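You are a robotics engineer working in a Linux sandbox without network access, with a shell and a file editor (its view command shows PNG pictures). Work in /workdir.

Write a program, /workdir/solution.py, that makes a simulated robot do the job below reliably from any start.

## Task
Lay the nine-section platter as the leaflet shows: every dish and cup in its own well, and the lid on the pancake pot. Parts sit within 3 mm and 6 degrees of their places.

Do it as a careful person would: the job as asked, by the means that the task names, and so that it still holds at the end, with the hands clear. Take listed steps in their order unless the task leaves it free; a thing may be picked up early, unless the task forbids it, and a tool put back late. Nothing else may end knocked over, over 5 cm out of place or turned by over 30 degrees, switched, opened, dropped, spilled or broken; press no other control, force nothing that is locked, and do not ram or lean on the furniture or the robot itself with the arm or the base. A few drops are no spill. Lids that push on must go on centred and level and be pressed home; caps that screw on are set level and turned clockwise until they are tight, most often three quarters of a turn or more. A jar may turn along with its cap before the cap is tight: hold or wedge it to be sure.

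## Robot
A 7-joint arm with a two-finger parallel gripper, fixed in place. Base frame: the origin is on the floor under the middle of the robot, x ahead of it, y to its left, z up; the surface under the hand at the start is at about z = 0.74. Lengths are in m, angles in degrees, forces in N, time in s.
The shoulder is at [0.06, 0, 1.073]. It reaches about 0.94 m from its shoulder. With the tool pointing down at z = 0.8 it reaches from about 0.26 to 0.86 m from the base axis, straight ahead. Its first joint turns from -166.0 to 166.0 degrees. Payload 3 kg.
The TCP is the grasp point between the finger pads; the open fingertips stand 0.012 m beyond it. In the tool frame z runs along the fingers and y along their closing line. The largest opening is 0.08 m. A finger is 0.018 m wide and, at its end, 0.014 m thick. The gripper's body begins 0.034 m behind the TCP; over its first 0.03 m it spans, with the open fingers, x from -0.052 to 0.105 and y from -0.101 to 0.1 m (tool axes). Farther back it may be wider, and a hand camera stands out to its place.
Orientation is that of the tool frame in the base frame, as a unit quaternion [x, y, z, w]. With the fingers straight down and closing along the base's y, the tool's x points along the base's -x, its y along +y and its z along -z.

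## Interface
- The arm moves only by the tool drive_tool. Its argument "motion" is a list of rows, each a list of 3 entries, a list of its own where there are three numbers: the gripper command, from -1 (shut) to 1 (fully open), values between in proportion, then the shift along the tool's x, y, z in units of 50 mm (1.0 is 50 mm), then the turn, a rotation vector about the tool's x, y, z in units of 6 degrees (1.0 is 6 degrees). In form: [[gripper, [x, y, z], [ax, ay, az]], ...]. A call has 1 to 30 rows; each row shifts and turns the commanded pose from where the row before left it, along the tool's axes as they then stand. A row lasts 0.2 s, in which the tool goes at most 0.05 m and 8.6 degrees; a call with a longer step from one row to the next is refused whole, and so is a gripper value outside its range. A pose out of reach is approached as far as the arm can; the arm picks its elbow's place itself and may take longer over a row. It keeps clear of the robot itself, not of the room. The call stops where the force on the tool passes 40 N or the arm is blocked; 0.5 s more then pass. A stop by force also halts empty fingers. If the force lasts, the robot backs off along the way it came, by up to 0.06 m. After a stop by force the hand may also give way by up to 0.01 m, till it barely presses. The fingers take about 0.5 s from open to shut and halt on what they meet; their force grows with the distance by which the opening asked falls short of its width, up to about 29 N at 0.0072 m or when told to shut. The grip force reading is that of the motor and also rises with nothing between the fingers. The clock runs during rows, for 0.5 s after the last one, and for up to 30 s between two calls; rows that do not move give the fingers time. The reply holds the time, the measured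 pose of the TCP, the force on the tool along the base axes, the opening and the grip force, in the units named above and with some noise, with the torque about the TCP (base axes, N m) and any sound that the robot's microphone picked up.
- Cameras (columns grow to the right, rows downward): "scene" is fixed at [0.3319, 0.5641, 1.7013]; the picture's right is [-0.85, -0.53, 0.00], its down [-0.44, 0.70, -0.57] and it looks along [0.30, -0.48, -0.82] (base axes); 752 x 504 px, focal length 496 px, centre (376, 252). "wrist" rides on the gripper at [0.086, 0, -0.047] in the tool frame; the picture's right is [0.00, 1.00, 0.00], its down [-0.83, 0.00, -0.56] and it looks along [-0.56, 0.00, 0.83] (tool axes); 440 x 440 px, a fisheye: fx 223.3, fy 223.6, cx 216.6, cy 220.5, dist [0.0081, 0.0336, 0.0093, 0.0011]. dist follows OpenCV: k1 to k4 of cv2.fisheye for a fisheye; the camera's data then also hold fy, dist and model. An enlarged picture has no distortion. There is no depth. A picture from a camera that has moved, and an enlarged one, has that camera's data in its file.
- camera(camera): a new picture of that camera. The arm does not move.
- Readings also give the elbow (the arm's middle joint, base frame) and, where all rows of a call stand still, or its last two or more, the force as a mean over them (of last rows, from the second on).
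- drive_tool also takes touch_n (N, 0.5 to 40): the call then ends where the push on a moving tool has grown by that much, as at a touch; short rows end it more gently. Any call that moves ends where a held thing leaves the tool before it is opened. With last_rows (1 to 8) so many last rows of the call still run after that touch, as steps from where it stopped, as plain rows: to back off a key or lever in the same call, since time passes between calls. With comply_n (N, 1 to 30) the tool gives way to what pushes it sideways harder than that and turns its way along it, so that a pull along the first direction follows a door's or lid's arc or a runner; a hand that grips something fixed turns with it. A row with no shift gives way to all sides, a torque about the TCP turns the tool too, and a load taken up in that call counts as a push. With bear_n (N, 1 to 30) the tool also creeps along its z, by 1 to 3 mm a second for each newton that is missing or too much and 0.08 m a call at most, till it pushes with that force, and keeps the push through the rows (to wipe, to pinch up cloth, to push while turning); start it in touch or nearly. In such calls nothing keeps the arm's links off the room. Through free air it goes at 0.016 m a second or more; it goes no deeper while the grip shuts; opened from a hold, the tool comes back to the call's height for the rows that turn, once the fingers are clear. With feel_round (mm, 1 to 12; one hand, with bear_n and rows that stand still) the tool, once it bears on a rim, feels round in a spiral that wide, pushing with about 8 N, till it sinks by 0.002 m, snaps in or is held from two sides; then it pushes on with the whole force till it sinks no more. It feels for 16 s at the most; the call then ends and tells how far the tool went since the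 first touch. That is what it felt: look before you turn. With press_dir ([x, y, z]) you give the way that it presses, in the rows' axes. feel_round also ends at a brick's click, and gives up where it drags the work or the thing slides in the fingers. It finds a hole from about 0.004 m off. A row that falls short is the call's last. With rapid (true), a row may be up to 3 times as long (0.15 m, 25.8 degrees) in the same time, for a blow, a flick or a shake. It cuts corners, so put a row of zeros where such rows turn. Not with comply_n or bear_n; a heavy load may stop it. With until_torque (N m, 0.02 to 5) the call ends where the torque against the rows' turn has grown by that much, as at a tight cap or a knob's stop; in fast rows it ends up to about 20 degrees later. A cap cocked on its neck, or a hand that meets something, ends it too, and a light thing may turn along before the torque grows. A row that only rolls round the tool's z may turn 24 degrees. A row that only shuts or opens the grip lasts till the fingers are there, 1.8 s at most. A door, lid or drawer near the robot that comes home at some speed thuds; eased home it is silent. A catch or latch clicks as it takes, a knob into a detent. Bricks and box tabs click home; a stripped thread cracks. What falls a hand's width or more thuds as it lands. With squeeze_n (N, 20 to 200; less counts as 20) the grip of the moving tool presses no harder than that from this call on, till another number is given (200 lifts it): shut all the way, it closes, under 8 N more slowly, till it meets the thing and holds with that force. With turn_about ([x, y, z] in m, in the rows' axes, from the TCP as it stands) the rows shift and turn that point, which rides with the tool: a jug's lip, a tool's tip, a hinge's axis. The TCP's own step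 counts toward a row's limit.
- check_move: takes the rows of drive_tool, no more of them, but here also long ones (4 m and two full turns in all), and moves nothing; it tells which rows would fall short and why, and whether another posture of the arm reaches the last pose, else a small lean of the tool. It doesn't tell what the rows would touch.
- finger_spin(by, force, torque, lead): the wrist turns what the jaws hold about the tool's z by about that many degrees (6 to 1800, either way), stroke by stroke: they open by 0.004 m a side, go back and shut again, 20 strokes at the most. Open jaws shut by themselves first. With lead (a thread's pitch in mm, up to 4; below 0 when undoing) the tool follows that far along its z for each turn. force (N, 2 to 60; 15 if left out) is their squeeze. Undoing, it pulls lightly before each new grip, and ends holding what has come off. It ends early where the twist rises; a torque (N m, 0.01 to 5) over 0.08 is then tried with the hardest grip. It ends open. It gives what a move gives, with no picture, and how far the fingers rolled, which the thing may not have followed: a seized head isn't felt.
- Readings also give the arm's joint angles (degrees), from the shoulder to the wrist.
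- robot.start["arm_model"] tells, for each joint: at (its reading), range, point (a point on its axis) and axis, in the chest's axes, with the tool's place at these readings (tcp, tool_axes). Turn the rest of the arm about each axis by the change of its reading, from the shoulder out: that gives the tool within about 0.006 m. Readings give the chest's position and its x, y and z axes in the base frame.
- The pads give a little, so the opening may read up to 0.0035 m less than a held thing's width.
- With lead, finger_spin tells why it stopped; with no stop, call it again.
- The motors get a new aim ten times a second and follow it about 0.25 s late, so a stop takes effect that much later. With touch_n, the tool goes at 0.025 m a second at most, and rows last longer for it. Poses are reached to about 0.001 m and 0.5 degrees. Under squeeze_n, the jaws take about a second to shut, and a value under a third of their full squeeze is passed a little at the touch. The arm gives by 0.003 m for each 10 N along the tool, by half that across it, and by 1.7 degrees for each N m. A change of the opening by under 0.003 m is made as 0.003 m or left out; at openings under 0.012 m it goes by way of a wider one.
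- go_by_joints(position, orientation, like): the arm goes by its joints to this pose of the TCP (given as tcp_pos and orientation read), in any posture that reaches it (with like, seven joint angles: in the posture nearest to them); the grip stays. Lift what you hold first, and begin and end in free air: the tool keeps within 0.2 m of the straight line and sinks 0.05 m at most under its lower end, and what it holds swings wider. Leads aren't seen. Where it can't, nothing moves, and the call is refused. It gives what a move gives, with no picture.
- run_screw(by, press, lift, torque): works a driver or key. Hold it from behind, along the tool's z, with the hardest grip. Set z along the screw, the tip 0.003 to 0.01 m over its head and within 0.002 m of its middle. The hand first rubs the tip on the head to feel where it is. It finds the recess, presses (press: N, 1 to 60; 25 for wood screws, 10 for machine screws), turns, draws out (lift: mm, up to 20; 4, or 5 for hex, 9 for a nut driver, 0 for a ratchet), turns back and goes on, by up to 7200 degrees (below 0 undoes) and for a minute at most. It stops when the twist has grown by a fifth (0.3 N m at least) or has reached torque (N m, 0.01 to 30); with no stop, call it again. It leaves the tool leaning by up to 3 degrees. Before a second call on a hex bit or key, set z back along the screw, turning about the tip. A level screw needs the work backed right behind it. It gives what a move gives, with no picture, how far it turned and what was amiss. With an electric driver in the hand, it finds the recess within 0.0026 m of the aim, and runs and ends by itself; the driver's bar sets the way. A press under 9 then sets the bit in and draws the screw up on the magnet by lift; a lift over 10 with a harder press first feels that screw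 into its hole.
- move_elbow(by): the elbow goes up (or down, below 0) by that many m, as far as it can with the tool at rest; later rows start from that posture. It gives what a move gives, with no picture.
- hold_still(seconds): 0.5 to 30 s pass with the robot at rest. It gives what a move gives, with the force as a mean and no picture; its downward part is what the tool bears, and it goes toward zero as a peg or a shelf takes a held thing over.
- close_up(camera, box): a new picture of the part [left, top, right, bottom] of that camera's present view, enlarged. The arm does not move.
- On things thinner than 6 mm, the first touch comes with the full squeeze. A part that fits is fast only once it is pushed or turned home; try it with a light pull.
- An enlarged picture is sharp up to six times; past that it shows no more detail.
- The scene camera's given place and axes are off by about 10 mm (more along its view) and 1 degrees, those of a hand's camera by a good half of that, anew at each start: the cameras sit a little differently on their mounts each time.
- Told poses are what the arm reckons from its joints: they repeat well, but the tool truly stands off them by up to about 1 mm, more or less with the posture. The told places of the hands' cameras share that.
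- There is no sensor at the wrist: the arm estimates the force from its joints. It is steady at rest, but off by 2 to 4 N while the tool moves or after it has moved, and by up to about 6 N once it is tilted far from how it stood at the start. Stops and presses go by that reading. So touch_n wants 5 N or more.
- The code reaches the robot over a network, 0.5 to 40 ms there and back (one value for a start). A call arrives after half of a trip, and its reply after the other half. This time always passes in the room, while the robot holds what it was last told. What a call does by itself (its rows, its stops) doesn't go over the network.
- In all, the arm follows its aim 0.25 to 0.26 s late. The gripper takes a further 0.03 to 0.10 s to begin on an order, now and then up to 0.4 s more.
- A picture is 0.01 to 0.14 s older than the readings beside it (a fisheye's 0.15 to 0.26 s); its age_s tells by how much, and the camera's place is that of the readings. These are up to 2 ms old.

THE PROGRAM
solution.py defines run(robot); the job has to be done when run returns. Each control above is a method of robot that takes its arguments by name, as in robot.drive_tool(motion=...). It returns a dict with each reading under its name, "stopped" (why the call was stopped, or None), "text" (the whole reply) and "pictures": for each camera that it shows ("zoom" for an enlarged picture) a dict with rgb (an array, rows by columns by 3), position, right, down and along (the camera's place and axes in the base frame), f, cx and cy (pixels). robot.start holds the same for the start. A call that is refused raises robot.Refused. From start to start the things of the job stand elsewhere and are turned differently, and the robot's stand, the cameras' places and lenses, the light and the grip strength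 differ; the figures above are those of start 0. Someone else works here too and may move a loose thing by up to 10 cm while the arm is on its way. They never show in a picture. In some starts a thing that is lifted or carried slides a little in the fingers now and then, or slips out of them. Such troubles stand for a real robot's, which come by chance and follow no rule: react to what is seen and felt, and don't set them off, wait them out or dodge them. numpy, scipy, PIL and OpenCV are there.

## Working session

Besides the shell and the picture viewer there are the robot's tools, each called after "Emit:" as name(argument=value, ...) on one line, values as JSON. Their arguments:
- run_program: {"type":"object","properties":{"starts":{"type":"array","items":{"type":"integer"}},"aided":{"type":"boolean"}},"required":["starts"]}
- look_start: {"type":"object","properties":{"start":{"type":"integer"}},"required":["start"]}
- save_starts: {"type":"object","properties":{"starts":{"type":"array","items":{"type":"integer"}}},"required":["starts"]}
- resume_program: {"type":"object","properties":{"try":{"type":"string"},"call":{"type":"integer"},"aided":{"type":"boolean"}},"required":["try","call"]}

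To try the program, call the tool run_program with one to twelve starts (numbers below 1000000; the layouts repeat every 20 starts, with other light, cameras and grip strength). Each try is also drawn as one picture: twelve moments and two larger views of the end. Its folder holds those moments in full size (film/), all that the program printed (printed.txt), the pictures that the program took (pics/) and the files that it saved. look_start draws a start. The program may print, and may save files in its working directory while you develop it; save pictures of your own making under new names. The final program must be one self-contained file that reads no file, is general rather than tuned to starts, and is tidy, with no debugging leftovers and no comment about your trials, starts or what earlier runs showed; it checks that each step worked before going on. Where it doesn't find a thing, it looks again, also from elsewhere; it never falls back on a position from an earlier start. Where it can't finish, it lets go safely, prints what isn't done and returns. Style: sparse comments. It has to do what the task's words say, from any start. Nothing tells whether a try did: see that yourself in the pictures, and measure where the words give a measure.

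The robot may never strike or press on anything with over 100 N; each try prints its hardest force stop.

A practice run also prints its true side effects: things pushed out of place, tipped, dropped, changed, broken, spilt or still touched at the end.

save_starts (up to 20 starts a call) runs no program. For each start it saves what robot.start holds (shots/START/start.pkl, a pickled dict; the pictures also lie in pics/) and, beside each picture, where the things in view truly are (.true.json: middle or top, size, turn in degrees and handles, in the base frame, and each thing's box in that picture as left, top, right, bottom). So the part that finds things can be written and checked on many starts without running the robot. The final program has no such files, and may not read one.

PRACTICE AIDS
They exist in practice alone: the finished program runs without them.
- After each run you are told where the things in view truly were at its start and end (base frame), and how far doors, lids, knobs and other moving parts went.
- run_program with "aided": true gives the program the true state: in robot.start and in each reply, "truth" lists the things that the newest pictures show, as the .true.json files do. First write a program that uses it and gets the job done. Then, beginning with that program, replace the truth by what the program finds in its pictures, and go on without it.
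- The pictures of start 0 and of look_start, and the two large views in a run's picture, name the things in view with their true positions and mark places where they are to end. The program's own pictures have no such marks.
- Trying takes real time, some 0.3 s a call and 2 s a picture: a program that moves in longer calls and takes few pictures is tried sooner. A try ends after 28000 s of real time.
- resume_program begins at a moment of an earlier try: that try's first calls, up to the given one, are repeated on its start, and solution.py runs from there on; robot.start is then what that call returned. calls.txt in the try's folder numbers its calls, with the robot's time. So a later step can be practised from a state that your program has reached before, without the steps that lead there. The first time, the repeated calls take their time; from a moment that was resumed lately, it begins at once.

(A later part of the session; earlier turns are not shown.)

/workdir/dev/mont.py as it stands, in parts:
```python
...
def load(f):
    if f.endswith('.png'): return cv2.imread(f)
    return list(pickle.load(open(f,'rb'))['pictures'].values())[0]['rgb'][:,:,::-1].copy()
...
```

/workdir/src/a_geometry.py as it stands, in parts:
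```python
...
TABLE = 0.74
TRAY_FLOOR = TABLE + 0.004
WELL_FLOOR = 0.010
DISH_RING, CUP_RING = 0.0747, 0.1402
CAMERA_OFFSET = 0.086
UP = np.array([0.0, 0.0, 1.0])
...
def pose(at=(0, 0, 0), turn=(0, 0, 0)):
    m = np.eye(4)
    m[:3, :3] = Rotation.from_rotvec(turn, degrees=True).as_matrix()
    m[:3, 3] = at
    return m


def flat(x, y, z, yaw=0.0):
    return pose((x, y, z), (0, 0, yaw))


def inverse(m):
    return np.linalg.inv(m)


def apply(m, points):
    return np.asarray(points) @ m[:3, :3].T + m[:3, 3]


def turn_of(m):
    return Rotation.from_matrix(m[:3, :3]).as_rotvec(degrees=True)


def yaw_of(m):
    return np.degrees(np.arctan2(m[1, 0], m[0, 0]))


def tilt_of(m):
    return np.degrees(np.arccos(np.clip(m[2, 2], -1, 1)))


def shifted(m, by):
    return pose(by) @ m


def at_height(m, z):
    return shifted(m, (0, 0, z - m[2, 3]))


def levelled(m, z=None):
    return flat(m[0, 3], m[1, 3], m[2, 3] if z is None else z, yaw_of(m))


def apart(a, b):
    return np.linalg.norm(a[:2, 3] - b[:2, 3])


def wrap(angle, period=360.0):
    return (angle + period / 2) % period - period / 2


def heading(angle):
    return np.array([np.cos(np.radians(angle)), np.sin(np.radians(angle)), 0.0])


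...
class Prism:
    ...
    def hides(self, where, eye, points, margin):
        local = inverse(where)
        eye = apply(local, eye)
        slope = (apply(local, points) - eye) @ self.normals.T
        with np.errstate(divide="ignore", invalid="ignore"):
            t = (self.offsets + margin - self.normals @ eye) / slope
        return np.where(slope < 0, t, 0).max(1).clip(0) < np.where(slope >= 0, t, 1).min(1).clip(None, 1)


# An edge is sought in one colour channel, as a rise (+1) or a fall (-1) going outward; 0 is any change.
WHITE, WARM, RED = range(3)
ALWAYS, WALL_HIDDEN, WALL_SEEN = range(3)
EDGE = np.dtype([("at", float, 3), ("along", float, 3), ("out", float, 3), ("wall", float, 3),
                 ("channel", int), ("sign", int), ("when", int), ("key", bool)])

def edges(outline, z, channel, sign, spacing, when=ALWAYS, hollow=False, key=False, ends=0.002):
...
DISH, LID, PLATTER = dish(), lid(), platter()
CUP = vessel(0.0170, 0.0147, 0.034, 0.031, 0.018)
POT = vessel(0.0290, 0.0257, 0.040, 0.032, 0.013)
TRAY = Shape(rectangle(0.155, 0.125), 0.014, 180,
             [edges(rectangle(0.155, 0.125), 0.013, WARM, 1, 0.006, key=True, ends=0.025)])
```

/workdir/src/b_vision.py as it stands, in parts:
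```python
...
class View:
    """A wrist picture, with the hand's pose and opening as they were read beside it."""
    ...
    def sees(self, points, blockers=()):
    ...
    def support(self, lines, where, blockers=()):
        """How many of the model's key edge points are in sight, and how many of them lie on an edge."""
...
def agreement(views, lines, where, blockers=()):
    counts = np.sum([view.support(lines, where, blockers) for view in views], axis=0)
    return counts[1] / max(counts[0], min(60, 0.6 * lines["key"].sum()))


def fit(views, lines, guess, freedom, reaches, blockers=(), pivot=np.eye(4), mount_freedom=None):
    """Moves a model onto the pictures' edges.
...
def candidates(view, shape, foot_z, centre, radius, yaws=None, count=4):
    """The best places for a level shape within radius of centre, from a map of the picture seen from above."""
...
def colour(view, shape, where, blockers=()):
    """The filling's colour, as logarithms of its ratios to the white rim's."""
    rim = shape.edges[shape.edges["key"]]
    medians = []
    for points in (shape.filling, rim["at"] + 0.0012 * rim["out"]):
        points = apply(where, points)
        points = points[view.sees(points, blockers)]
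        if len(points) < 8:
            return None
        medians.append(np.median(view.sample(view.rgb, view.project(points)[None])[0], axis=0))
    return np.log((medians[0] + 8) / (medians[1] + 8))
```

View /workdir/pics/t5.png

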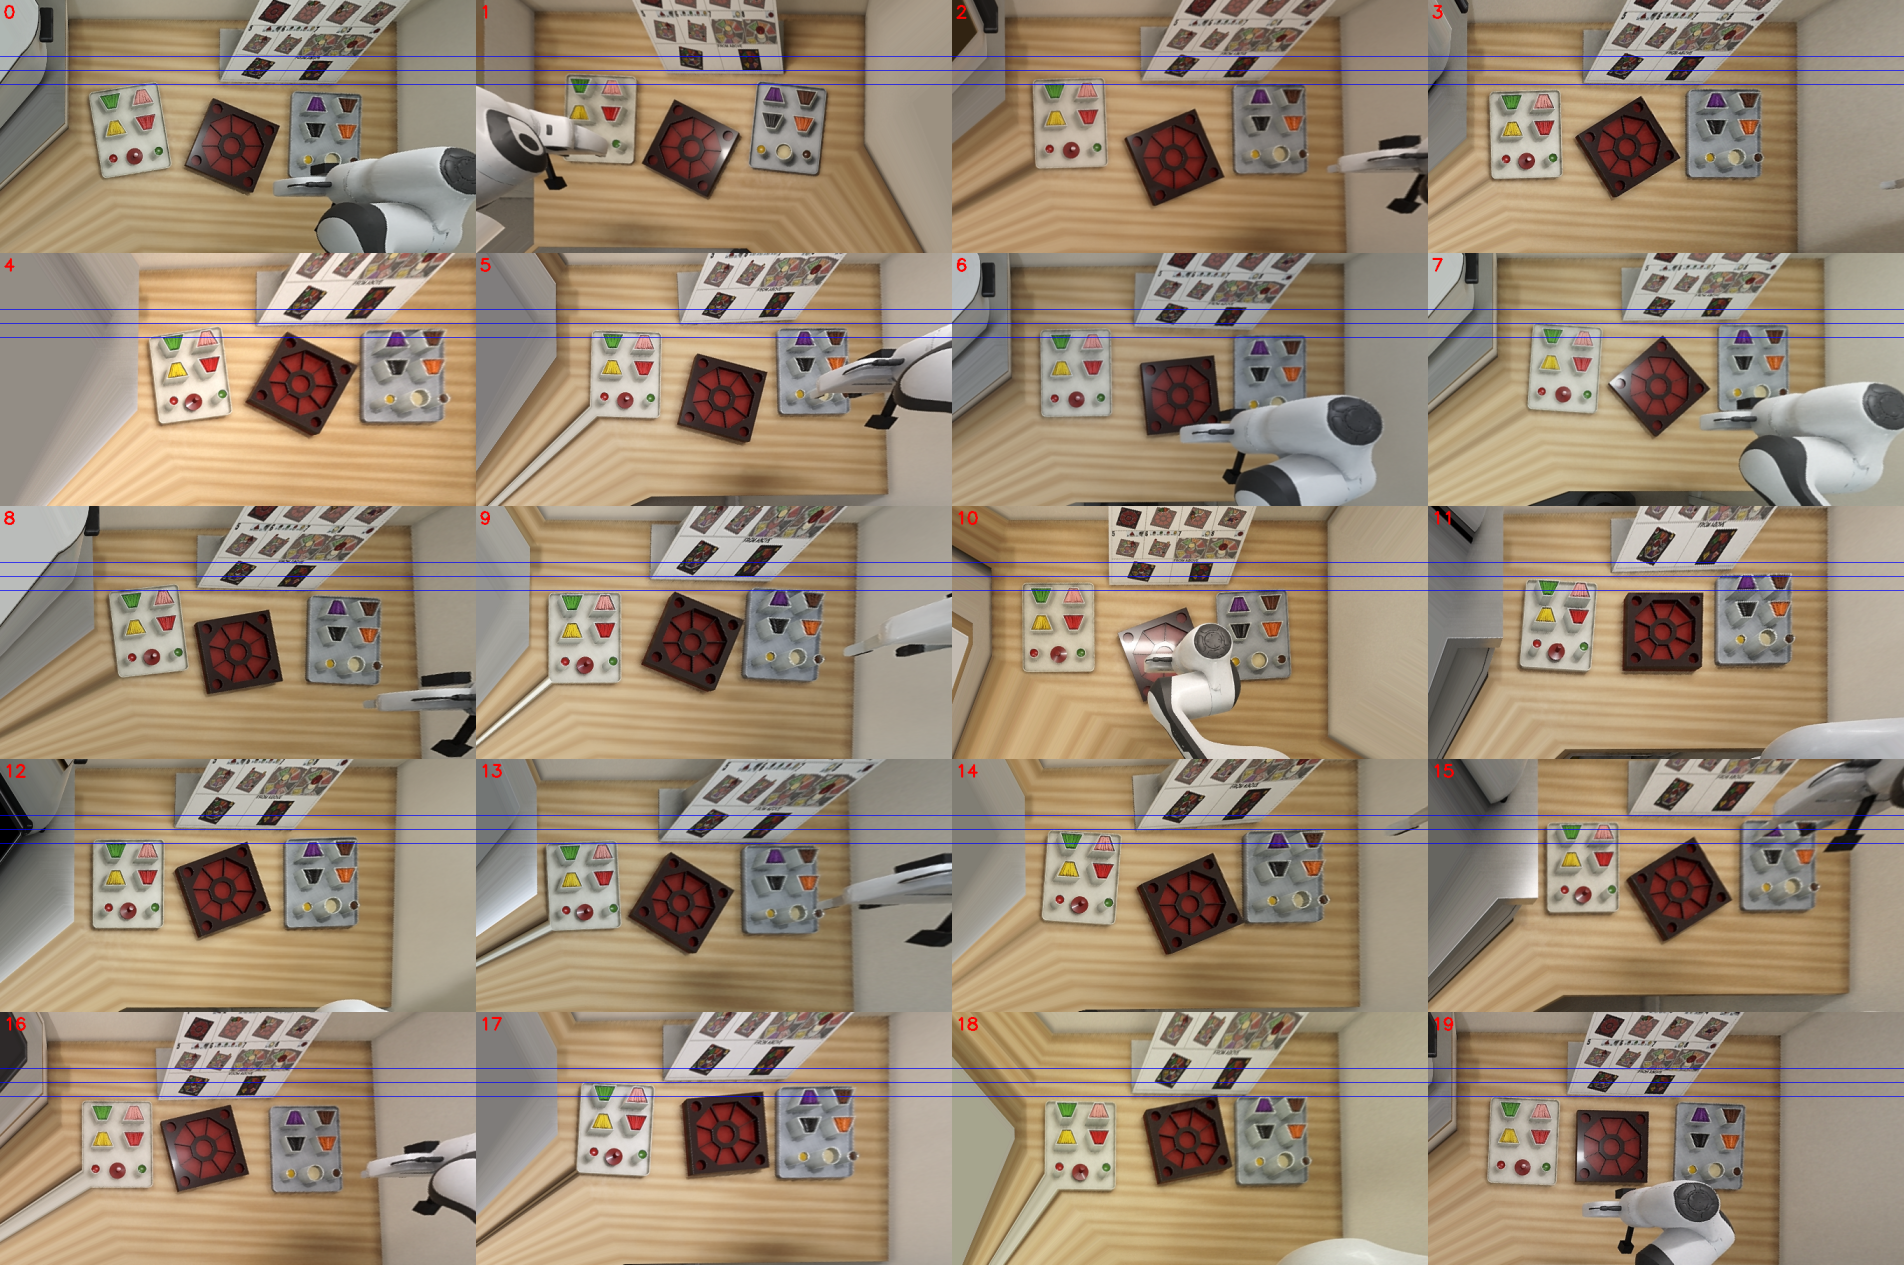

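```bash
cd /workdir; python3 - <<'E'
import re
p='src/a_geometry.py'; s=open(p).read()
s=s.replace('''WELL_FLOOR = 0.010
''','''WELL_FLOOR, LID_SEAT = 0.010, 0.033
''')
s=s.replace('''        return np.where(slope < 0, t, 0).max(1).clip(0) < np.where(slope >= 0, t, 1).min(1).clip(None, 1)
''','''        return np.where(slope < 0, t, 0).max(1).clip(0) < np.where(slope >= 0, t, 1).min(1).clip(None, 1)


def gap(first, second):
    """The room between two placed prisms."""
    return max((apply(inverse(here) @ there, other.corners) @ body.normals.T - body.offsets).min(0).max()
               for (body, here), (other, there) in ((first, second), (second, first)))
''')
open(p,'w').write(s)
p='src/b_vision.py'; s=open(p).read()
s=s.replace('''    """The filling's colour, as logarithms of its ratios to the white rim's."""''','''    """The filling's colour, as logarithms of its ratios to the white rim's (the lid's: to its own green)."""''')
s=s.replace('''    return np.log((medians[0] + 8) / (medians[1] + 8))''','''    white = medians[0][1] if shape is LID else medians[1]
    return np.log((medians[0] + 8) / (white + 8))''')
open(p,'w').write(s)
E
cat > src/c_arm.py <<'E'


SHOULDER = np.array([0.06, 0.0, 1.073])
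FINGERTIP = 0.012
ROW_SHIFT, ROW_TURN = 0.05, 6.0


def down(yaw, at=(0, 0, 0)):
    """The hand pointing down, with its camera looking toward yaw."""
    return flat(*at, yaw) @ pose(turn=(0, 180, 0))


def backed(tool, by):
    return tool @ pose((0, 0, -by))


def facing(tool):
    return np.degrees(np.arctan2(-tool[1, 0], -tool[0, 0]))


def twist(tool):
    """About what the last joint reads at this pose."""
    x, y = tool[:2, 3] - SHOULDER[:2]
    return wrap(np.degrees(np.arctan2(y, x)) - facing(tool) + 45) - 45


def strain(tool):
    """How many degrees the last joint is beyond its easy range."""
    return max(0.0, abs(twist(tool) + 45) - 150)


def overreach(tool):
    """How far the wrist is beyond its easy reach from the shoulder."""
    wrist = tool[:3, 3] - 0.207 * tool[:3, 2] - SHOULDER
    along = wrist @ tool[:3, 2]
    return np.hypot(along, np.linalg.norm(wrist - along * tool[:3, 2]) - 0.088) - 0.703


def within_reach(tool):
    inward = (SHOULDER - tool[:3, 3]) * (1, 1, 0)
    return shifted(tool, inward / np.linalg.norm(inward) * max(0.0, overreach(tool) + 0.02))


def hand_points(opening):
    """Points on the fingers, and under the hand's body and camera, in the tool frame."""
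    profile = [(0, 0.012), (0.007, 0.012), (0.0145, 0.012), (0, 0.003), (0.0145, 0.003), (0.0145, -0.006),
               (0.02, -0.014), (0.026, -0.022), (0.032, -0.030)]
    fingers = [(x, side * (opening / 2 + y), z) for side in (-1, 1) for x in (-0.01, 0, 0.01) for y, z in profile]
    body = itertools.product(np.linspace(-0.052, 0.033, 5), np.linspace(-0.101, 0.101, 11), [-0.034])
    camera = itertools.product(np.linspace(0.05, 0.105, 4), (-0.03, 0, 0.03), [-0.034])
    return np.array([*fingers, *body, *camera])


class Arm:
    """Drives the tool along straight lines and keeps track of its commanded pose."""

    def __init__(self, robot):
        self.robot = robot
        self.grip = 1.0
        self.mount = np.eye(4)
        self.note(robot.start)
        self.aim = self.tool.copy()

    def note(self, reply):
        self.tool = pose(reply["tcp_pos"], Rotation.from_quat(reply["orientation"]).as_rotvec(degrees=True))
        self.opening, self.stopped = reply["width"], reply["stopped"]

    def look(self):
        return View(self.robot.camera(camera="wrist")["pictures"]["wrist"], self.tool, self.opening, self.mount)

    def line(self, start, goal, speed, unwind):
        yaws = facing(start), facing(goal)
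        turn = wrap(yaws[1] - yaws[0])
        if unwind:
            turn += 360 * round((twist(start) - twist(goal) - turn) / 360)
        leans = [turn_of(inverse(down(yaw)) @ m) for yaw, m in zip(yaws, (start, goal))]
        shift = goal[:3, 3] - start[:3, 3]
        needed = max(np.linalg.norm(shift) / (0.2 * speed), np.hypot(turn, np.linalg.norm(leans[1] - leans[0])) / 7.5)
        if needed < 1:
            paces = np.ones(1)
        else:
            paces = np.r_[0.3, 0.7, np.ones(max(0, int(np.ceil(needed - 2)))), 0.7, 0.3]
        return [down(yaws[0] + t * turn, start[:3, 3] + t * shift) @ pose(turn=leans[0] + t * (leans[1] - leans[0]))
                for t in np.cumsum(paces) / paces.sum()]

    def move(self, *goals, speed=0.1, unwind=False, **options):
        """Goes through the goals; False where the move was stopped or fell short."""
        path = [self.aim]
        for goal in goals:
            path += self.line(path[-1], goal, speed, unwind and abs(wrap(facing(goal) - facing(path[-1]))) > 5)
        path += [path[-1]] * 2
        for first in range(0, len(path) - 1, 30):
            part = path[first:first + 31]
            steps = [inverse(a) @ b for a, b in zip(part, part[1:])]
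            rows = [[self.grip, (s[:3, 3] / ROW_SHIFT).tolist(), (turn_of(s) / ROW_TURN).tolist()] for s in steps]
            self.note(self.robot.drive_tool(motion=rows, **options))
            self.aim = part[-1]
            if self.stopped or self.distance(self.aim) > 0.006:
                self.resume(part)
                return False
        drift = inverse(self.aim) @ self.tool
        self.aim = self.aim @ pose(0.6 * drift[:3, 3], 0.6 * turn_of(drift))
        return True

    def distance(self, goal):
        error = inverse(goal) @ self.tool
        return np.linalg.norm(error[:3, 3]) + 0.001 * np.linalg.norm(turn_of(error))

    def resume(self, path):
        steps = [(a, inverse(a) @ b) for a, b in zip(path, path[1:])]
        nearest = min((a @ pose(t * s[:3, 3], t * turn_of(s)) for a, s in steps for t in np.linspace(0, 1, 41)),
                      key=self.distance)
        self.aim = nearest if self.distance(nearest) < 0.003 else self.tool.copy()

    def travel(self, goal, height, speed=0.22):
        """Rises to height, crosses over and comes down to the goal."""
        ends = [at_height(m, height) for m in (self.aim, goal) if m[2, 3] < height - 0.005]
        return self.move(*ends, goal, speed=speed, unwind=True)

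    def set_opening(self, opening):
        self.grip = float(np.clip(opening / 0.04 - 1, -1, 1))

    def jaws(self, opening):
        self.set_opening(opening)
        self.note(self.robot.drive_tool(motion=[[self.grip, [0, 0, 0], [0, 0, 0]]] * 2))
E
cat > src/d_scene.py <<'E'


class Thing:
    """where is its last known pose; it belongs at place on its base."""

    def __init__(self, name, shape, base=None, place=None, tint=None):
        self.name, self.shape, self.base, self.place, self.tint = name, shape, base, place, tint
        self.where = None
        self.seen = self.laid = False

    @property
    def solid(self):
        return self.shape.body, self.where

    @property
    def top(self):
        return apply(self.where, self.shape.body.corners)[:, 2].max()

    @property
    def target(self):
        return self.base.where @ self.place

    def in_place(self):
        error = inverse(self.target) @ self.where
        turned = self.shape.period and abs(yaw_of(error)) > 5
        return self.seen and np.linalg.norm(error[:3, 3]) < 0.003 and tilt_of(error) < 3 and not turned


def leaflet(platter):
    """The leaflet's parts in the order of its steps; the top of its plan lies along the platter's x."""
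    def part(name, shape, ring, angle, tint):
        return Thing(name, shape, platter, flat(0, 0, WELL_FLOOR, angle) @ pose((ring, 0, 0)), tint)

    pot = part("pancake pot", POT, 0.0, 0, (-0.01, -0.08, -0.27))
    return [part("cucumber dish", DISH, DISH_RING, 45, (-0.75, -0.27, -1.15)),
            part("carrot dish", DISH, DISH_RING, 0, (0.03, -0.62, -1.44)),
            part("egg yolk dish", DISH, DISH_RING, 135, (0.02, -0.09, -1.33)),
            part("beef dish", DISH, DISH_RING, 90, (-0.63, -1.13, -1.39)),
            part("shrimp dish", DISH, DISH_RING, -135, (0.02, -0.26, -0.29)),
            part("cabbage dish", DISH, DISH_RING, 180, (-0.67, -1.27, -0.54)),
            part("pepper dish", DISH, DISH_RING, -45, (-0.16, -1.29, -1.31)),
            part("mushroom dish", DISH, DISH_RING, -90, (-1.29, -1.34, -1.34)),
            part("bean paste cup", CUP, CUP_RING, -135, (-0.79, -1.23, -1.54)),
            part("pesto cup", CUP, CUP_RING, 135, (-0.76, -0.44, -1.08)),
            part("chilli paste cup", CUP, CUP_RING, 45, (-0.24, -1.29, -1.32)),
            part("mustard cup", CUP, CUP_RING, -45, (0.01, -0.18, -1.50)),
            pot,
            Thing("lid", LID, pot, pose((0, 0, LID_SEAT)), (0.72, 0.0, 0.0))]


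class Scene:
    """What stands where, as the pictures have shown it."""

    def __init__(self):
        self.platter = Thing("platter", PLATTER)
        self.parts = leaflet(self.platter)
        self.trays = []

    def standing(self, but=None):
        return [part for part in self.parts if part.seen and part is not but]

    def tray_under(self, where):
        point = np.r_[where[:2, 3], TRAY_FLOOR]
        return next((tray for tray in self.trays if TRAY.body.distance(tray.where, point) < 0), None)

    def floor(self, thing, where):
        """The height at which the thing would stand there."""
        if thing.shape is TRAY:
            return TABLE
        if thing.base.seen and apart(thing.target, where) < 0.008:
            return thing.target[2, 3]
        if PLATTER.body.distance(self.platter.where, np.r_[where[:2, 3], TRAY_FLOOR]) < 0:
            return TABLE + PLATTER.height
        return TRAY_FLOOR if self.tray_under(where) else TABLE

    def recognises(self, view, thing, where, blockers):
        if agreement([view], thing.shape.edges, where, blockers) < 0.78:
            return False
        if thing.tint is None:
            return True
        tint = colour(view, thing.shape, where, blockers)
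        if tint is None:
            return False
        unlike = {part: np.linalg.norm(tint - part.tint) for part in self.parts if part.shape is thing.shape}
        return unlike[thing] < 0.5 and min(unlike, key=unlike.get) is thing

    def measure(self, view, thing, guess):
        """Fits the thing near guess, standing level if that agrees with the picture; None if it isn't there."""
        shape = thing.shape
        blockers = [part.solid for part in self.standing(thing) if part.top > guess[2, 3] + shape.height + 0.002]
        level = fit([view], shape.edges, levelled(guess, self.floor(thing, guess)),
                    (0.005, 0.005, 1e-4, 0.01, 0.01, 5), (6, 4, 3, 2, 2), blockers)
        options = [level]
        if shape is not TRAY:
            options += [fit([view], shape.edges, start, (0.008, 0.008, 0.008, 10, 10, 8), (7, 5, 4, 3, 2, 2), blockers,
                            pose((0, 0, shape.height))) for start in (level, guess)]
        scores = [agreement([view], shape.edges, where, blockers) for where in options]
        scores[0] += 0.06
        best = options[int(np.argmax(scores))]
        return best if self.recognises(view, thing, best, blockers) else None

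    def detect(self, view, things, centre, radius, floors=(TRAY_FLOOR,)):
        """Looks for the missing ones of these things round centre."""
        for shape, floor in itertools.product(dict.fromkeys(thing.shape for thing in things), floors):
            wanted = [thing for thing in things if thing.shape is shape and not thing.seen]
            for _, guess in candidates(view, shape, floor, centre, radius, count=10) if wanted else ():
                tint = colour(view, shape, guess)
                if shape is not TRAY and tint is None:
                    continue
                thing = wanted[0] if shape is TRAY else min(wanted, key=lambda t: np.linalg.norm(tint - t.tint))
                where = None if thing.seen else self.measure(view, thing, guess)
                if where is not None:
                    thing.where, thing.seen = where, True

    def observe(self, view, things):
        """Measures again those of the things that are in sight, and looks round for any that are gone."""
        for thing in things:
            if thing.seen and view.sees(apply(thing.where, thing.shape.edges["at"])).mean() > 0.7:
                where = self.measure(view, thing, thing.where)
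                if where is None:
                    thing.seen = thing.laid = False
                    self.detect(view, [thing], thing.where[:2, 3], 0.13)
                else:
                    thing.where = where

    def follow_platter(self, view, guess=None, blockers=()):
        """Measures the platter again; the laid parts ride on it."""
        guess = levelled(self.platter.where if guess is None else guess, TABLE)
        change = guess @ inverse(self.platter.where)
        blockers = [*blockers, *[(part.shape.body, change @ part.where if part.laid else part.where)
                                 for part in self.standing()]]
        where = fit([view], PLATTER.edges, guess, (0.002, 0.002, 0.001, 0.2, 0.2, 0.7), (6, 4, 3, 2, 2), blockers)
        if agreement([view], PLATTER.edges, where, blockers) < 0.5:
            return False
        change = where @ inverse(self.platter.where)
        for thing in [self.platter, *[part for part in self.parts if part.laid]]:
            thing.where = change @ thing.where
        return True

    def room(self, points, but=None):
        solids = [self.platter.solid, *[part.solid for part in self.standing(but)]]
        return min(points[:, 2].min() - TRAY_FLOOR, *[body.distance(where, points).min() for body, where in solids])

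    def overhang(self, points):
        """How far the points stand out past the platter and trays, toward the leaflet and the walls."""
        homes = [self.platter.solid, *[(TRAY.body, tray.place) for tray in self.trays]]
        corners = np.vstack([apply(where, body.corners) for body, where in homes])
        beyond = points.max(0) - corners.max(0)
        return max(0.0, beyond[0], beyond[1], corners[:, 1].min() - points[:, 1].min())
E
cat > src/e_job.py <<'E'


HOVER = 0.075
CRUISE = 0.85
CARRY = 0.797
MOUTH = 0.016
TOUCH = 6.0
ATTEMPTS = 7
NUDGES = [(0, 0), (0, 0), (-0.0012, 0), (0, 0.0012), (0, -0.0012), (0.0012, 0)]


class Trouble(Exception):
    """A step did not work."""


class Job:
    def __init__(self, robot):
        self.arm = Arm(robot)
        self.scene = Scene()
        self.rest = self.arm.tool.copy()
        self.load = self.held = None

    def do(self):
        self.survey()
        for _ in range(3):
            for part in self.scene.parts:
                if not part.laid and (part.base.laid or part.base is self.scene.platter):
                    self.persist(self.lay, part)
            self.inspect()
            if all(part.laid for part in self.scene.parts):
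                break
        for tray in self.scene.trays:
            self.persist(self.return_tray, tray)

    def persist(self, step, thing):
        for _ in range(ATTEMPTS):
            try:
                return step(thing)
            except Trouble as trouble:
                print(f"{thing.name}: {trouble}")
                self.let_go()

    def undone(self):
        return [f"the {part.name} is not in its place" for part in self.scene.parts if not part.laid] + \
            ["a tray is not put back" for tray in self.scene.trays if apart(tray.where, tray.place) > 0.03]

    # Looking

    def go(self, goal, height=CRUISE):
        if not self.arm.travel(goal, height):
            self.check_grip()
            raise Trouble("the arm was stopped on its way")
        self.check_grip()

    def look_from(self, x, y, z, yaw):
        tool = within_reach(down(yaw, (x, y, z)))
        self.go(down(yaw + 180, tool[:3, 3]) if strain(tool) else tool)
        return self.arm.look()

    def survey(self):
        scene = self.scene
        self.find_platter()
        x, y = scene.platter.where[:2, 3]
        views = [self.look_from(x, y, z, yaw) for z, yaw in ((0.95, 0), (0.90, -80), (0.95, 90), (0.90, 170))]
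        where = fit(views, PLATTER.edges, levelled(scene.platter.where, TABLE), (0.01, 0.01, 2e-4, 0.05, 0.05, 3),
                    (12, 10, 8, 6, 4, 3, 2, 2), mount_freedom=[0.006] * 3 + [0.7] * 3)
        if agreement(views, PLATTER.edges, where) < 0.75:
            raise Trouble("the platter could not be measured")
        scene.platter.where = where
        for side in (1, -1):
            centre = 0.62, y + side * 0.33
            view = self.look_from(centre[0] - 0.02, centre[1], 0.97, side * 90)
            tray = Thing("tray", TRAY)
            scene.detect(view, [tray], centre, 0.15, [TABLE])
            if tray.seen:
                tray.where = tray.place = flat(*tray.where[:3, 3], wrap(yaw_of(tray.where), 180))
                scene.trays.append(tray)
            scene.detect(view, scene.parts, centre, 0.24)
        self.orient_plan()

    def orient_plan(self):
        """The platter is the same all four ways round: takes the one that faces the robot and suits the wrist."""
        platter = self.scene.platter
        dishes = [part for part in self.scene.standing() if part.shape is DISH]

        def cost(where):
            return abs(yaw_of(where)) + 10 * sum(
                min(strain(dish.where @ down(side)) + strain(where @ dish.place @ down(side)) for side in (90, -90))
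                for dish in dishes)

        platter.where = min((platter.where @ flat(0, 0, 0, turn) for turn in (0, 90, 180, 270)), key=cost)

    def find_platter(self):
        scene, platter = self.scene, self.scene.platter
        spots = [(0.55, 0.03), (0.55, -0.2), (0.55, 0.25), (0.42, 0.0)]
        for x, y in spots if platter.where is None else [platter.where[:2, 3]] + spots:
            view = self.look_from(x, y, 1.0, 0)
            for _, guess in candidates(view, PLATTER, TABLE, (x + 0.03, y), 0.3, count=2):
                if platter.where is None:
                    guess = fit([view], PLATTER.edges, guess, (0.01, 0.01, 0.005, 1, 1, 3), (8, 6, 4, 3, 2))
                    if agreement([view], PLATTER.edges, guess) > 0.7:
                        platter.where, platter.seen = guess, True
                        return
                else:
                    yaw = yaw_of(platter.where)
                    if scene.follow_platter(view, flat(*guess[:3, 3], yaw + wrap(yaw_of(guess) - yaw, 90))):
                        return
        raise Trouble("the platter was not found")

    def search(self, thing):
        """Looks for a thing from above its last place, from several sides, and then all over the table."""
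        spots = [(x, y, 0.97, 0, 0.25) for y in (-0.4, 0.0, 0.4) for x in (0.62, 0.42)]
        if thing.where is not None:
            yaw = facing(self.arm.tool)
            spots[:0] = [(*thing.where[:2, 3], z, yaw + turn, 0.16) for z, turn in ((0.89, 0), (0.92, 90), (0.89, -90))]
        for x, y, z, yaw, radius in spots:
            view = self.look_from(x, y, z, yaw)
            self.scene.follow_platter(view)
            self.scene.detect(view, [thing], (x, y), radius, (TRAY_FLOOR, 0.76, 0.778))
            if thing.seen:
                return
        raise Trouble("it was not found")

    def inspect(self):
        scene = self.scene
        view = self.look_from(*scene.platter.where[:2, 3] - (0, 0), 0.92, 0)
        if not scene.follow_platter(view):
            self.find_platter()
            view = self.look_from(*scene.platter.where[:2, 3], 0.92, 0)
        covered = [part.base for part in scene.parts if part.laid]
        shown = [part for part in scene.parts if part.laid and part not in covered]
        scene.observe(view, shown)
        for part in shown:
            part.laid = part.in_place()

    # Choosing how to hold

    def awkwardness(self, tool, opening, part):
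        points = apply(tool, hand_points(opening))
        room = self.scene.room(points, part)
        return 3000 * max(0.0, 0.0025 - room) + 200 * max(0.0, 0.008 - room) + 0.3 * strain(tool) \
            + 40 * self.scene.overhang(points) + 0.003 * abs(twist(tool) - twist(self.arm.tool))

    def choose_grasp(self, part):
        """The tool's pose, the part's pose in the tool, and the opening."""
        shape = part.shape
        if shape.period:
            stances = [(0, side, slide) for side in (90, -90) for slide in (0, -0.006, 0.006)]
        else:
            stances = [(turn, 90, 0) for turn in range(0, 360, 15)]
        options = []
        for (turn, side, slide), spare, margin in itertools.product(stances, (0, 0.005), (0.009, 0.005, 0.003)):
            grip = down(side, (0, slide, shape.height - shape.depth + FINGERTIP + spare))
            tool, opening = part.where @ flat(0, 0, 0, turn) @ grip, shape.width + 2 * margin
            cost = self.awkwardness(tool, opening, part) + 600 * spare + 300 * abs(slide) - 300 * margin
            if shape.period:
                cost += 0.3 * strain(part.target @ grip)
            options.append((cost, tool, inverse(grip), opening))
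        return min(options, key=lambda option: option[0])[1:]

    def choose_release(self, part):
        """The part's turn about its place, and the opening that frees it."""
        def cost(option):
            turn, opening = option
            tool = part.target @ turn @ inverse(self.held)
            return self.awkwardness(tool, opening, part) - 100 * opening

        turns = [flat(0, 0, 0, turn) for turn in range(0, 360, part.shape.period or 15)]
        return min(itertools.product(turns, part.shape.width + np.array([0.01, 0.007, 0.0045])), key=cost)

    # Handling the parts

    def lay(self, part):
        grasp = self.approach(part)
        if not part.in_place():
            self.pick(part, *grasp)
            self.put(part)
            view = self.arm.look()
            self.scene.follow_platter(view)
            self.scene.observe(view, [part])
            if not part.in_place():
                raise Trouble("it does not sit in its place")
        part.laid = True

    def approach(self, part):
        """Brings the open hand over the part, till a look from there confirms the grasp."""
        scene = self.scene
        for _ in range(6):
            if not part.seen:
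                self.search(part)
            tool, _, opening = self.choose_grasp(part)
            if overreach(tool) > -0.005 and scene.tray_under(part.where):
                self.pull_tray(scene.tray_under(part.where))
                continue
            self.arm.set_opening(opening)
            self.go(backed(tool, HOVER))
            view = self.arm.look()
            if apart(part.where, scene.platter.where) < 0.2:
                scene.follow_platter(view)
            scene.observe(view, [part] + [other for other in scene.standing(part)
                                          if not other.laid and apart(other.where, part.where) < 0.12])
            if part.seen:
                grasp = self.choose_grasp(part)
                if self.arm.distance(backed(grasp[0], HOVER)) < 0.025:
                    return grasp
        raise Trouble("no steady view of it")

    def pick(self, part, tool, held, opening):
        arm = self.arm
        arm.set_opening(opening)
        if not (arm.move(backed(tool, HOVER - 0.02)) and arm.move(tool, touch_n=TOUCH)):
            raise Trouble("the fingers met something on their way down")
        arm.jaws(0)
        if abs(arm.opening - part.shape.width) > 0.004:
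            raise Trouble("the fingers did not close on it")
        self.load, self.held, part.seen = part, held, False
        arm.move(at_height(arm.aim, self.carrying_height()))
        self.check_grip()
        self.measure_hold(arm.look())

    def carrying_height(self):
        """The tool's height at which its load clears everything."""
        foot = max(CARRY, *[part.top + 0.012 for part in self.scene.standing()])
        lowest = apply(self.arm.aim @ self.held, self.load.shape.body.corners)[:, 2].min()
        return self.arm.aim[2, 3] + foot - lowest

    def check_grip(self):
        if self.load and self.arm.opening < self.load.shape.width - 0.005:
            part, self.load = self.load, None
            part.where = self.arm.tool @ self.held
            raise Trouble("it slipped out of the fingers")

    def measure_hold(self, view):
        """Finds how the load sits in the fingers, where it may have slid down, along or round."""
        lines = self.load.shape.held_edges
        slides = sorted(itertools.product((0, -0.005, 0.005), (0, 0.004, 0.008), (0, -8, 8)), key=np.count_nonzero)
        best = 0.6, None
        for x, z, pitch in slides:
            guess = pose((x, 0, z), (0, pitch, 0)) @ self.held
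            where = fit([view], lines, view.tool @ guess, (0.003, 0.0005, 0.003, 0.4, 4, 0.5), (6, 4, 3, 2, 2),
                        pivot=inverse(guess))
            best = max(best, (agreement([view], lines, where), where), key=lambda pair: pair[0])
            if best[0] > 0.88:
                break
        if best[1] is None:
            raise Trouble("it is not seen in the fingers")
        self.held = inverse(view.tool) @ best[1]

    def sight(self):
        """Measures the load and the platter in one picture; False where the platter is not seen."""
        view = self.arm.look()
        self.measure_hold(view)
        return self.scene.follow_platter(view, blockers=[(self.load.shape.body, view.tool @ self.held)])

    def put(self, part):
        arm = self.arm

        def over(height, nudge=(0, 0)):
            return part.target @ pose((*nudge, height)) @ turn @ inverse(self.held)

        for _ in range(4):
            turn, opening = self.choose_release(part)
            height = self.carrying_height()
            self.go(at_height(over(0), height), height)
            if not self.sight():
                self.find_platter()
            elif apart(arm.tool, over(0)) < 0.015:
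                break
        else:
            raise Trouble("its place is not in view")
        arm.move(at_height(over(0), max(height, over(MOUTH)[2, 3])))
        for nudge in NUDGES:
            arm.move(over(MOUTH), touch_n=TOUCH)
            self.check_grip()
            if not self.sight() or apart(arm.tool, over(MOUTH)) > 0.006:
                raise Trouble("its place has moved")
            arm.move(over(MOUTH, nudge))
            arm.move(over(-0.005, nudge), touch_n=2 * TOUCH if part.shape is LID else TOUCH)
            self.check_grip()
            if arm.tool[2, 3] - over(0)[2, 3] < 0.003:
                break
        self.release(opening)

    def release(self, opening):
        arm, part = self.arm, self.load
        part.where, part.seen = arm.tool @ self.held, True
        self.load = None
        arm.jaws(opening)
        arm.move(backed(arm.aim, HOVER))

    def let_go(self):
        """Sets any load down where it was taken from, and lifts the hand clear."""
        arm, part = self.arm, self.load
        if part:
            tool = part.where @ inverse(self.held)
            if not part.shape.period:
                tool = part.where @ flat(0, 0, 0, facing(arm.aim) - facing(tool)) @ inverse(self.held)
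            height = self.carrying_height()
            arm.travel(at_height(tool, height), height)
            arm.move(at_height(arm.aim, tool[2, 3] - 0.005), touch_n=TOUCH)
            self.release(part.shape.width + 0.01)
        elif arm.tool[2, 3] < CRUISE - 0.01:
            if arm.grip == -1 and arm.opening > 0.001:
                arm.jaws(arm.opening + 0.01)
            arm.move(at_height(arm.aim, CRUISE))

    # Handling the trays

    def pull_tray(self, tray):
        """Draws a tray nearer, clear of the platter, till all that is on it can be reached."""
        scene = self.scene
        riders = [part for part in scene.standing() if scene.tray_under(part.where) is tray]
        others = [scene.platter] + [part for part in scene.standing() if part not in riders]

        def room(shift):
            return min(gap((TRAY.body, shifted(tray.where, shift)), other.solid) for other in others)

        options = []
        for angle in range(-20, 21, 5):
            way = -heading(yaw_of(tray.where) + angle)
            for length in np.arange(0.02, 0.23, 0.01):
                if room(length * way) < min(0.012, room(0 * way) + 0.04 * length):
                    break
                if all(overreach(down(0, part.where[:3, 3] + length * way + 0.03 * UP)) < -0.02 for part in riders):
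                    options.append((length + 0.003 * abs(angle), length * way))
                    break
        if not options:
            raise Trouble("it is out of reach, and its tray has no room to come nearer")
        self.slide_tray(tray, shifted(tray.where, min(options, key=lambda option: option[0])[1]))

    def return_tray(self, tray):
        if apart(tray.where, tray.place) > 0.012:
            self.slide_tray(tray, tray.place)
        if apart(tray.where, tray.place) > 0.012:
            raise Trouble("it is not back in its place")

    def view_tray(self, tray):
        scene = self.scene
        riders = [part for part in scene.standing() if scene.tray_under(part.where) is tray]
        side = np.sign(tray.where[1, 3] - scene.platter.where[1, 3])
        yaw = yaw_of(tray.where)
        view = self.look_from(*tray.where[:2, 3] - (0.03, 0), 0.97, side * 90)
        scene.observe(view, [tray] + riders)
        if not tray.seen:
            self.search(tray)
        tray.where = flat(*tray.where[:3, 3], yaw + wrap(yaw_of(tray.where) - yaw, 180))

    def slide_tray(self, tray, goal):
        """Pinches the tray's near rim and slides it over the table."""
        arm, scene, opening = self.arm, self.scene, 0.022
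        self.view_tray(tray)
        grips = [down(side, (-0.1535, offset, 0.019)) for side in (90, -90) for offset in np.arange(-0.06, 0.061, 0.005)]
        grip = min(grips, key=lambda grip: 20 * abs(grip[1, 3]) + sum(
            self.awkwardness(where @ grip, opening, None) for where in (tray.where, tray.where)))
        arm.set_opening(opening)
        self.go(backed(tray.where @ grip, HOVER + 0.015))
        if not (arm.move(backed(tray.where @ grip, 0.05)) and arm.move(tray.where @ grip, touch_n=TOUCH)):
            raise Trouble("the fingers met something at the tray's rim")
        arm.jaws(0)
        if not 0.001 < arm.opening < 0.007:
            raise Trouble("the fingers did not close on the tray's rim")
        riders = [part for part in scene.standing() if scene.tray_under(part.where) is tray]
        before = arm.tool
        arm.move(goal @ grip, speed=0.05)
        change = levelled(arm.tool @ inverse(before), 0.0)
        for thing in [tray] + riders:
            thing.where = change @ thing.where
        arm.jaws(opening)
        arm.move(backed(arm.aim, HOVER))
        self.view_tray(tray)


def run(robot):
    job = Job(robot)
    try:
        job.do()
    except (Trouble, robot.Refused) as trouble:
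        print(f"Stopped: {trouble}")
    job.let_go()
    job.arm.travel(job.rest, CRUISE + 0.05)
    undone = job.undone()
    print("Not done: " + "; ".join(undone) if undone else "The platter is laid.")
E
cat > dev/hook.py <<'E'


# ---- development wrapper ----
import pickle as _pk, traceback as _tb, time as _time
_LOG = open('log.txt', 'w', buffering=1)
_state = dict(n=0, t=0.0, truth={})
def _show(m): return 'None' if m is None else '[%.1f %.1f %.1f] y%.1f t%.1f' % (*(m[:3, 3] * 1000), yaw_of(m), tilt_of(m))
def _log(*a): print('%3d %6.1f' % (_state['n'], _state['t']), *a, file=_LOG)
def _truth(thing):
    nm = {'lid': 'pancake pot lid', 'platter': 'lacquer platter'}.get(thing.name, thing.name)
    t = _state['truth'].get(nm)
    return '' if not t else 'TRUE %s y%s t%s' % (np.round(np.array([*t['centre'][:2], t['foot_top_z'][0]]) * 1000), t['yaw'] + (90 if thing.shape is DISH else 0), t['tilt'])
class _Rec:
    def __init__(self, robot):
        self.r, self.start, self.Refused, self.calls = robot, robot.start, robot.Refused, []
    def __getattr__(self, name):
        def call(**kw):
            rep = getattr(self.r, name)(**kw)
            _state['n'] += 1; _state['t'] = rep.get('t', _state['t'])
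            if rep.get('truth'): _state['truth'] = {t['name']: t for t in rep['truth']}
            keep = dict(rep); keep['pictures'] = {k: dict(p, rgb=cv2.imencode('.png', p['rgb'])[1]) for k, p in (rep.get('pictures') or {}).items()}
            self.calls.append((name, kw, keep))
            if name == 'drive_tool' and (rep['stopped'] or 'ound' in rep['text']):
                _log('   stop:', rep['stopped'], '| F', rep['wrist_force'], 'w', rep['width'], '|', ' '.join(l for l in rep['text'].split('\n') if 'ound' in l)[:200])
            return rep
        return call
def _wrap(cls, name, after=None, before=None):
    f = getattr(cls, name)
    def g(self, *a, **k):
        if before: before(self, *a, **k)
        r = f(self, *a, **k)
        if after: after(self, r, *a, **k)
        return r
    setattr(cls, name, g)
def _meas(s, r, view, thing, guess):
    if r is not None or thing.seen:
        w = r if r is not None else guess
        c = colour(view, thing.shape, w) if thing.tint is not None else None
        _log('  measure', thing.name, _show(r), 'was', _show(guess), 'a%.2f' % agreement([view], thing.shape.edges, w), '' if c is None else 'c%.2f' % np.linalg.norm(c - thing.tint), _truth(thing))
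_wrap(Scene, 'measure', _meas)
def _fp(s, r, view, guess=None, blockers=()):
    b = [*blockers, *[p.solid for p in s.standing()]]
    n, k = view.support(PLATTER.edges, s.platter.where, b)
    _log('  platter', r, _show(s.platter.where), 'n%d a%.2f' % (n, k / max(n, 1)), _truth(s.platter))
_wrap(Scene, 'follow_platter', _fp)
def _mh(j, r, view):
    h = j.held; loc = pose(turn=(0, 180, 0)) @ h
    _log('  hold', np.round(h[:3, 3] * 1000, 1), 'lean', np.round(np.degrees(h[:2, 2]), 1), 'yaw %.1f' % wrap(yaw_of(loc), 90), 'a%.2f' % agreement([view], j.load.shape.held_edges, view.tool @ h), 'w', j.arm.opening, _show(view.tool @ h), _truth(j.load))
_wrap(Job, 'measure_hold', _mh)
def _mv(a, r, *goals, **k):
    e = a.tool[:3, 3] - goals[-1][:3, 3]
    _log(' move', r, np.round(goals[-1][:3, 3] * 1000, 1), 'psi %.0f tw %.0f' % (facing(goals[-1]), twist(goals[-1])), 'err', np.round(e * 1000, 1), {q: v for q, v in k.items() if q == 'touch_n'} or '', 'w', a.opening)
_wrap(Arm, 'move', _mv)
for _n in ('lay', 'search', 'pull_tray', 'return_tray', 'put', 'pick'):
    _wrap(Job, _n, before=lambda j, t, *a, _n=_n: _log(_n.upper(), t.name))
for _n in ('inspect', 'let_go', 'find_platter'):
    _wrap(Job, _n, before=lambda j, _n=_n: _log(_n.upper()))
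_wrap(Job, 'survey', lambda j, r: _log('SURVEY mount', np.round(j.arm.mount[:3, 3] * 1000, 1), np.round(turn_of(j.arm.mount), 2), _show(j.scene.platter.where), [p.name for p in j.scene.parts if not p.seen], len(j.scene.trays)))
_wrap(Job, 'release', before=lambda j, o: _log('RELEASE', j.load.name, 'off', _show(inverse(j.load.target) @ j.arm.tool @ j.held), 'open', round(o, 4)))
_ti = Trouble.__init__
Trouble.__init__ = lambda self, *a: (_log('TROUBLE', *a), _ti(self, *a))[1]
_run = run
def run(robot):
    rec = _Rec(robot)
    try:
        _run(rec)
    except Exception:
        _log(_tb.format_exc()); print(_tb.format_exc()[-600:])
    finally:
        if not hasattr(robot, 'replay'):
            _pk.dump((robot.start, rec.calls), open('rec.pkl', 'wb'))
E
cat > mk.sh <<'E'
#!/bin/bash
cd /workdir
if [ "$1" = final ]; then cat src/[a-y]_*.py > solution.py; else cat src/[a-y]_*.py dev/hook.py > solution.py; fi
python3 -c "import ast;ast.parse(open('solution.py').read())" && wc solution.py
E
chmod +x mk.sh; ./mk.sh; python3 -m pyflakes solution.py 2>&1 | head
```

```text
 1128  6032 51753 solution.py
python3.13: No module named pyflakes
```

Emit:
run_program(starts=[0,3], aided=true)

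```text
start 0: the program ran to its end; ended at 21 s after 12 calls; force stops 0; side effects: none; picture: runs/007_start0/film.png
truly, at the start (base frame, m): lacquer platter middle [0.587, 0.015, 0.751], turned -22.0 degrees; carrot dish middle [0.633, -0.379, 0.759], turned -92.0 degrees; cucumber dish middle [0.733, 0.447, 0.759], turned -80.0 degrees; beef dish middle [0.725, -0.383, 0.759], turned -92.0 degrees; egg yolk dish middle [0.642, 0.432, 0.759], turned 100.0 degrees; cabbage dish middle [0.73, -0.273, 0.759], turned 88.0 degrees; shrimp dish middle [0.752, 0.339, 0.759], turned 100.0 degrees; mushroom dish middle [0.638, -0.269, 0.759], turned -92.0 degrees; pepper dish middle [0.661, 0.323, 0.759], turned -80.0 degrees; mustard cup middle [0.534, -0.24, 0.761], turned -2.0 degrees; chilli paste cup middle [0.535, 0.439, 0.761], turned 10.0 degrees; pesto cup middle [0.562, 0.281, 0.761], turned 10.0 degrees; bean paste cup middle [0.527, -0.4, 0.761], turned -2.0 degrees; pancake pot middle [0.53, -0.32, 0.764], turned -2.0 degrees; pancake pot lid middle [0.548, 0.36, 0.759], turned 10.0 degrees
truly, at the end (base frame, m): lacquer platter middle [0.587, 0.015, 0.751], turned -22.0 degrees; carrot dish middle [0.633, -0.379, 0.759], turned -92.0 degrees; cucumber dish middle [0.733, 0.447, 0.759], turned -80.0 degrees; beef dish middle [0.725, -0.383, 0.759], turned -92.0 degrees; egg yolk dish middle [0.642, 0.432, 0.759], turned 100.0 degrees; cabbage dish middle [0.73, -0.273, 0.759], turned 88.0 degrees; shrimp dish middle [0.752, 0.339, 0.759], turned 100.0 degrees; mushroom dish middle [0.638, -0.269, 0.759], turned -92.0 degrees; pepper dish middle [0.661, 0.323, 0.759], turned -80.0 degrees; chilli paste cup middle [0.535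, 0.439, 0.761], turned 10.0 degrees; pesto cup middle [0.562, 0.281, 0.761], turned 10.0 degrees; pancake pot lid middle [0.548, 0.36, 0.759], turned 10.0 degrees; cream topping tray middle [0.642, 0.376, 0.747], turned -80.0 degrees
f(self, *a, **k)
  File "solution.py", line 749, in survey
    scene.detect(view, [tray], centre, 0.15, [TABLE])
    ~~~~~~~~~~~~^^^^^^^^^^^^^^^^^^^^^^^^^^^^^^^^^^^^^
  File "solution.py", line 633, in detect
    tint = colour(view, shape, guess)
  File "solution.py", line 395, in colour
    points = apply(where, points)
  File "solution.py", line 35, in apply
    return np.asarray(points) @ m[:3, :3].T + m[:3, 3]
           ~~~~~~~~~~~~~~~~~~~^~~~~~~~~~~~~
ValueError: matmul: Input operand 0 does not have enough dimensions (has 0, gufunc core with signature (n?,k),(k,m?)->(n?,m?) requires 1)

start 3: the program ran to its end; ended at 22 s after 12 calls; force stops 0; side effects: none; picture: runs/007_start3/film.png
truly, at the start (base frame, m): lacquer platter middle [0.592, 0.164, 0.751], turned -58.0 degrees; carrot dish middle [0.653, -0.231, 0.759], turned -90.0 degrees; cucumber dish middle [0.738, 0.576, 0.759], turned -88.0 degrees; beef dish middle [0.745, -0.231, 0.759], turned -90.0 degrees; egg yolk dish middle [0.646, 0.573, 0.759], turned 92.0 degrees; cabbage dish middle [0.745, -0.121, 0.759], turned 90.0 degrees; shrimp dish middle [0.741, 0.466, 0.759], turned 92.0 degrees; mushroom dish middle [0.653, -0.121, 0.759], turned -90.0 degrees; pepper dish middle [0.649, 0.463, 0.759], turned -88.0 degrees; mustard cup middle [0.548, -0.096, 0.761], turned 0.0 degrees; chilli paste cup middle [0.54, 0.595, 0.761], turned 2.0 degrees; pesto cup middle [0.545, 0.435, 0.761], turned 2.0 degrees; bean paste cup middle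 [0.548, -0.256, 0.761], turned 0.0 degrees; pancake pot middle [0.548, -0.176, 0.764], turned 0.0 degrees; pancake pot lid middle [0.542, 0.515, 0.759], turned 2.0 degrees; grey topping tray middle [0.643, -0.176, 0.747], turned -90.0 degrees
truly, at the end (base frame, m): lacquer platter middle [0.592, 0.164, 0.751], turned -58.0 degrees; cucumber dish middle [0.738, 0.576, 0.759], turned -88.0 degrees; beef dish middle [0.745, -0.231, 0.759], turned -90.0 degrees; egg yolk dish middle [0.646, 0.573, 0.759], turned 92.0 degrees; cabbage dish middle [0.745, -0.121, 0.759], turned 90.0 degrees; shrimp dish middle [0.741, 0.466, 0.759], turned 92.0 degrees; pepper dish middle [0.649, 0.463, 0.759], turned -88.0 degrees; mustard cup middle [0.548, -0.096, 0.761], turned 0.0 degrees; chilli paste cup middle [0.54, 0.595, 0.761], turned 2.0 degrees; pesto cup middle [0.545, 0.435, 0.761], turned 2.0 degrees; pancake pot middle [0.548, -0.176, 0.764], turned 0.0 degrees; pancake pot lid middle [0.542, 0.515, 0.759], turned 2.0 degrees; cream topping tray middle [0.637, 0.518, 0.747], turned -88.0 degrees; rice cooker heat dial middle [0.661, 0.92, 0.962], turned to 210.0 degrees (shut 210.0, open 0.0)
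truly, parts that move: rice cooker heat dial turns from 210 (shut) to 0 (open) degrees: 210 at the start, 210 to 210 on the way, 210 at the end
f(self, *a, **k)
  File "solution.py", line 749, in survey
    scene.detect(view, [tray], centre, 0.15, [TABLE])
    ~~~~~~~~~~~~^^^^^^^^^^^^^^^^^^^^^^^^^^^^^^^^^^^^^
  File "solution.py", line 633, in detect
    tint = colour(view, shape, guess)
  File "solution.py", line 395, in colour
    points = apply(where, points)
  File "solution.py", line 35, in apply
    return np.asarray(points) @ m[:3, :3].T + m[:3, 3]
           ~~~~~~~~~~~~~~~~~~~^~~~~~~~~~~~~
ValueError: matmul: Input operand 0 does not have enough dimensions (has 0, gufunc core with signature (n?,k),(k,m?)->(n?,m?) requires 1)
```

```bash
cd /workdir; python3 - <<'E'
p='src/d_scene.py'; s=open(p).read()
old=s[s.index("            wanted = [thing for thing in things if thing.shape is shape"):s.index("    def observe(")]
new='''            wanted = [thing for thing in things if thing.shape is shape and not thing.seen]
            for _, guess in candidates(view, shape, floor, centre, radius, count=10) if wanted else ():
                thing = wanted[0] if len(wanted) == 1 else likeliest(wanted, colour(view, shape, guess))
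                where = None if thing is None or thing.seen else self.measure(view, thing, guess)
                if where is not None:
                    thing.where, thing.seen = where, True

'''
s=s.replace(old,new)
old=s[s.index("        tint = colour(view, thing.shape, where, blockers)"):s.index("    def measure(")]
new='''        tint = colour(view, thing.shape, where, blockers)
        alike = [part for part in self.parts if part.shape is thing.shape]
        return likeliest(alike, tint) is thing and np.linalg.norm(tint - thing.tint) < 0.5

'''
s=s.replace(old,new)
s=s.replace('''class Scene:
''','''def likeliest(things, tint):
    return None if tint is None else min(things, key=lambda thing: np.linalg.norm(tint - thing.tint))


class Scene:
''')
open(p,'w').write(s)
p='dev/hook.py'; s=open(p).read()
s=s.replace("    t = _state['truth'].get(nm)\n","    if nm == 'tray': nm = 'cream topping tray' if thing.where is None or thing.where[1, 3] > 0.05 else 'grey topping tray'\n    t = _state['truth'].get(nm)\n")
open(p,'w').write(s)
E
./mk.sh
```

```text
 1128  6050 51814 solution.py
```

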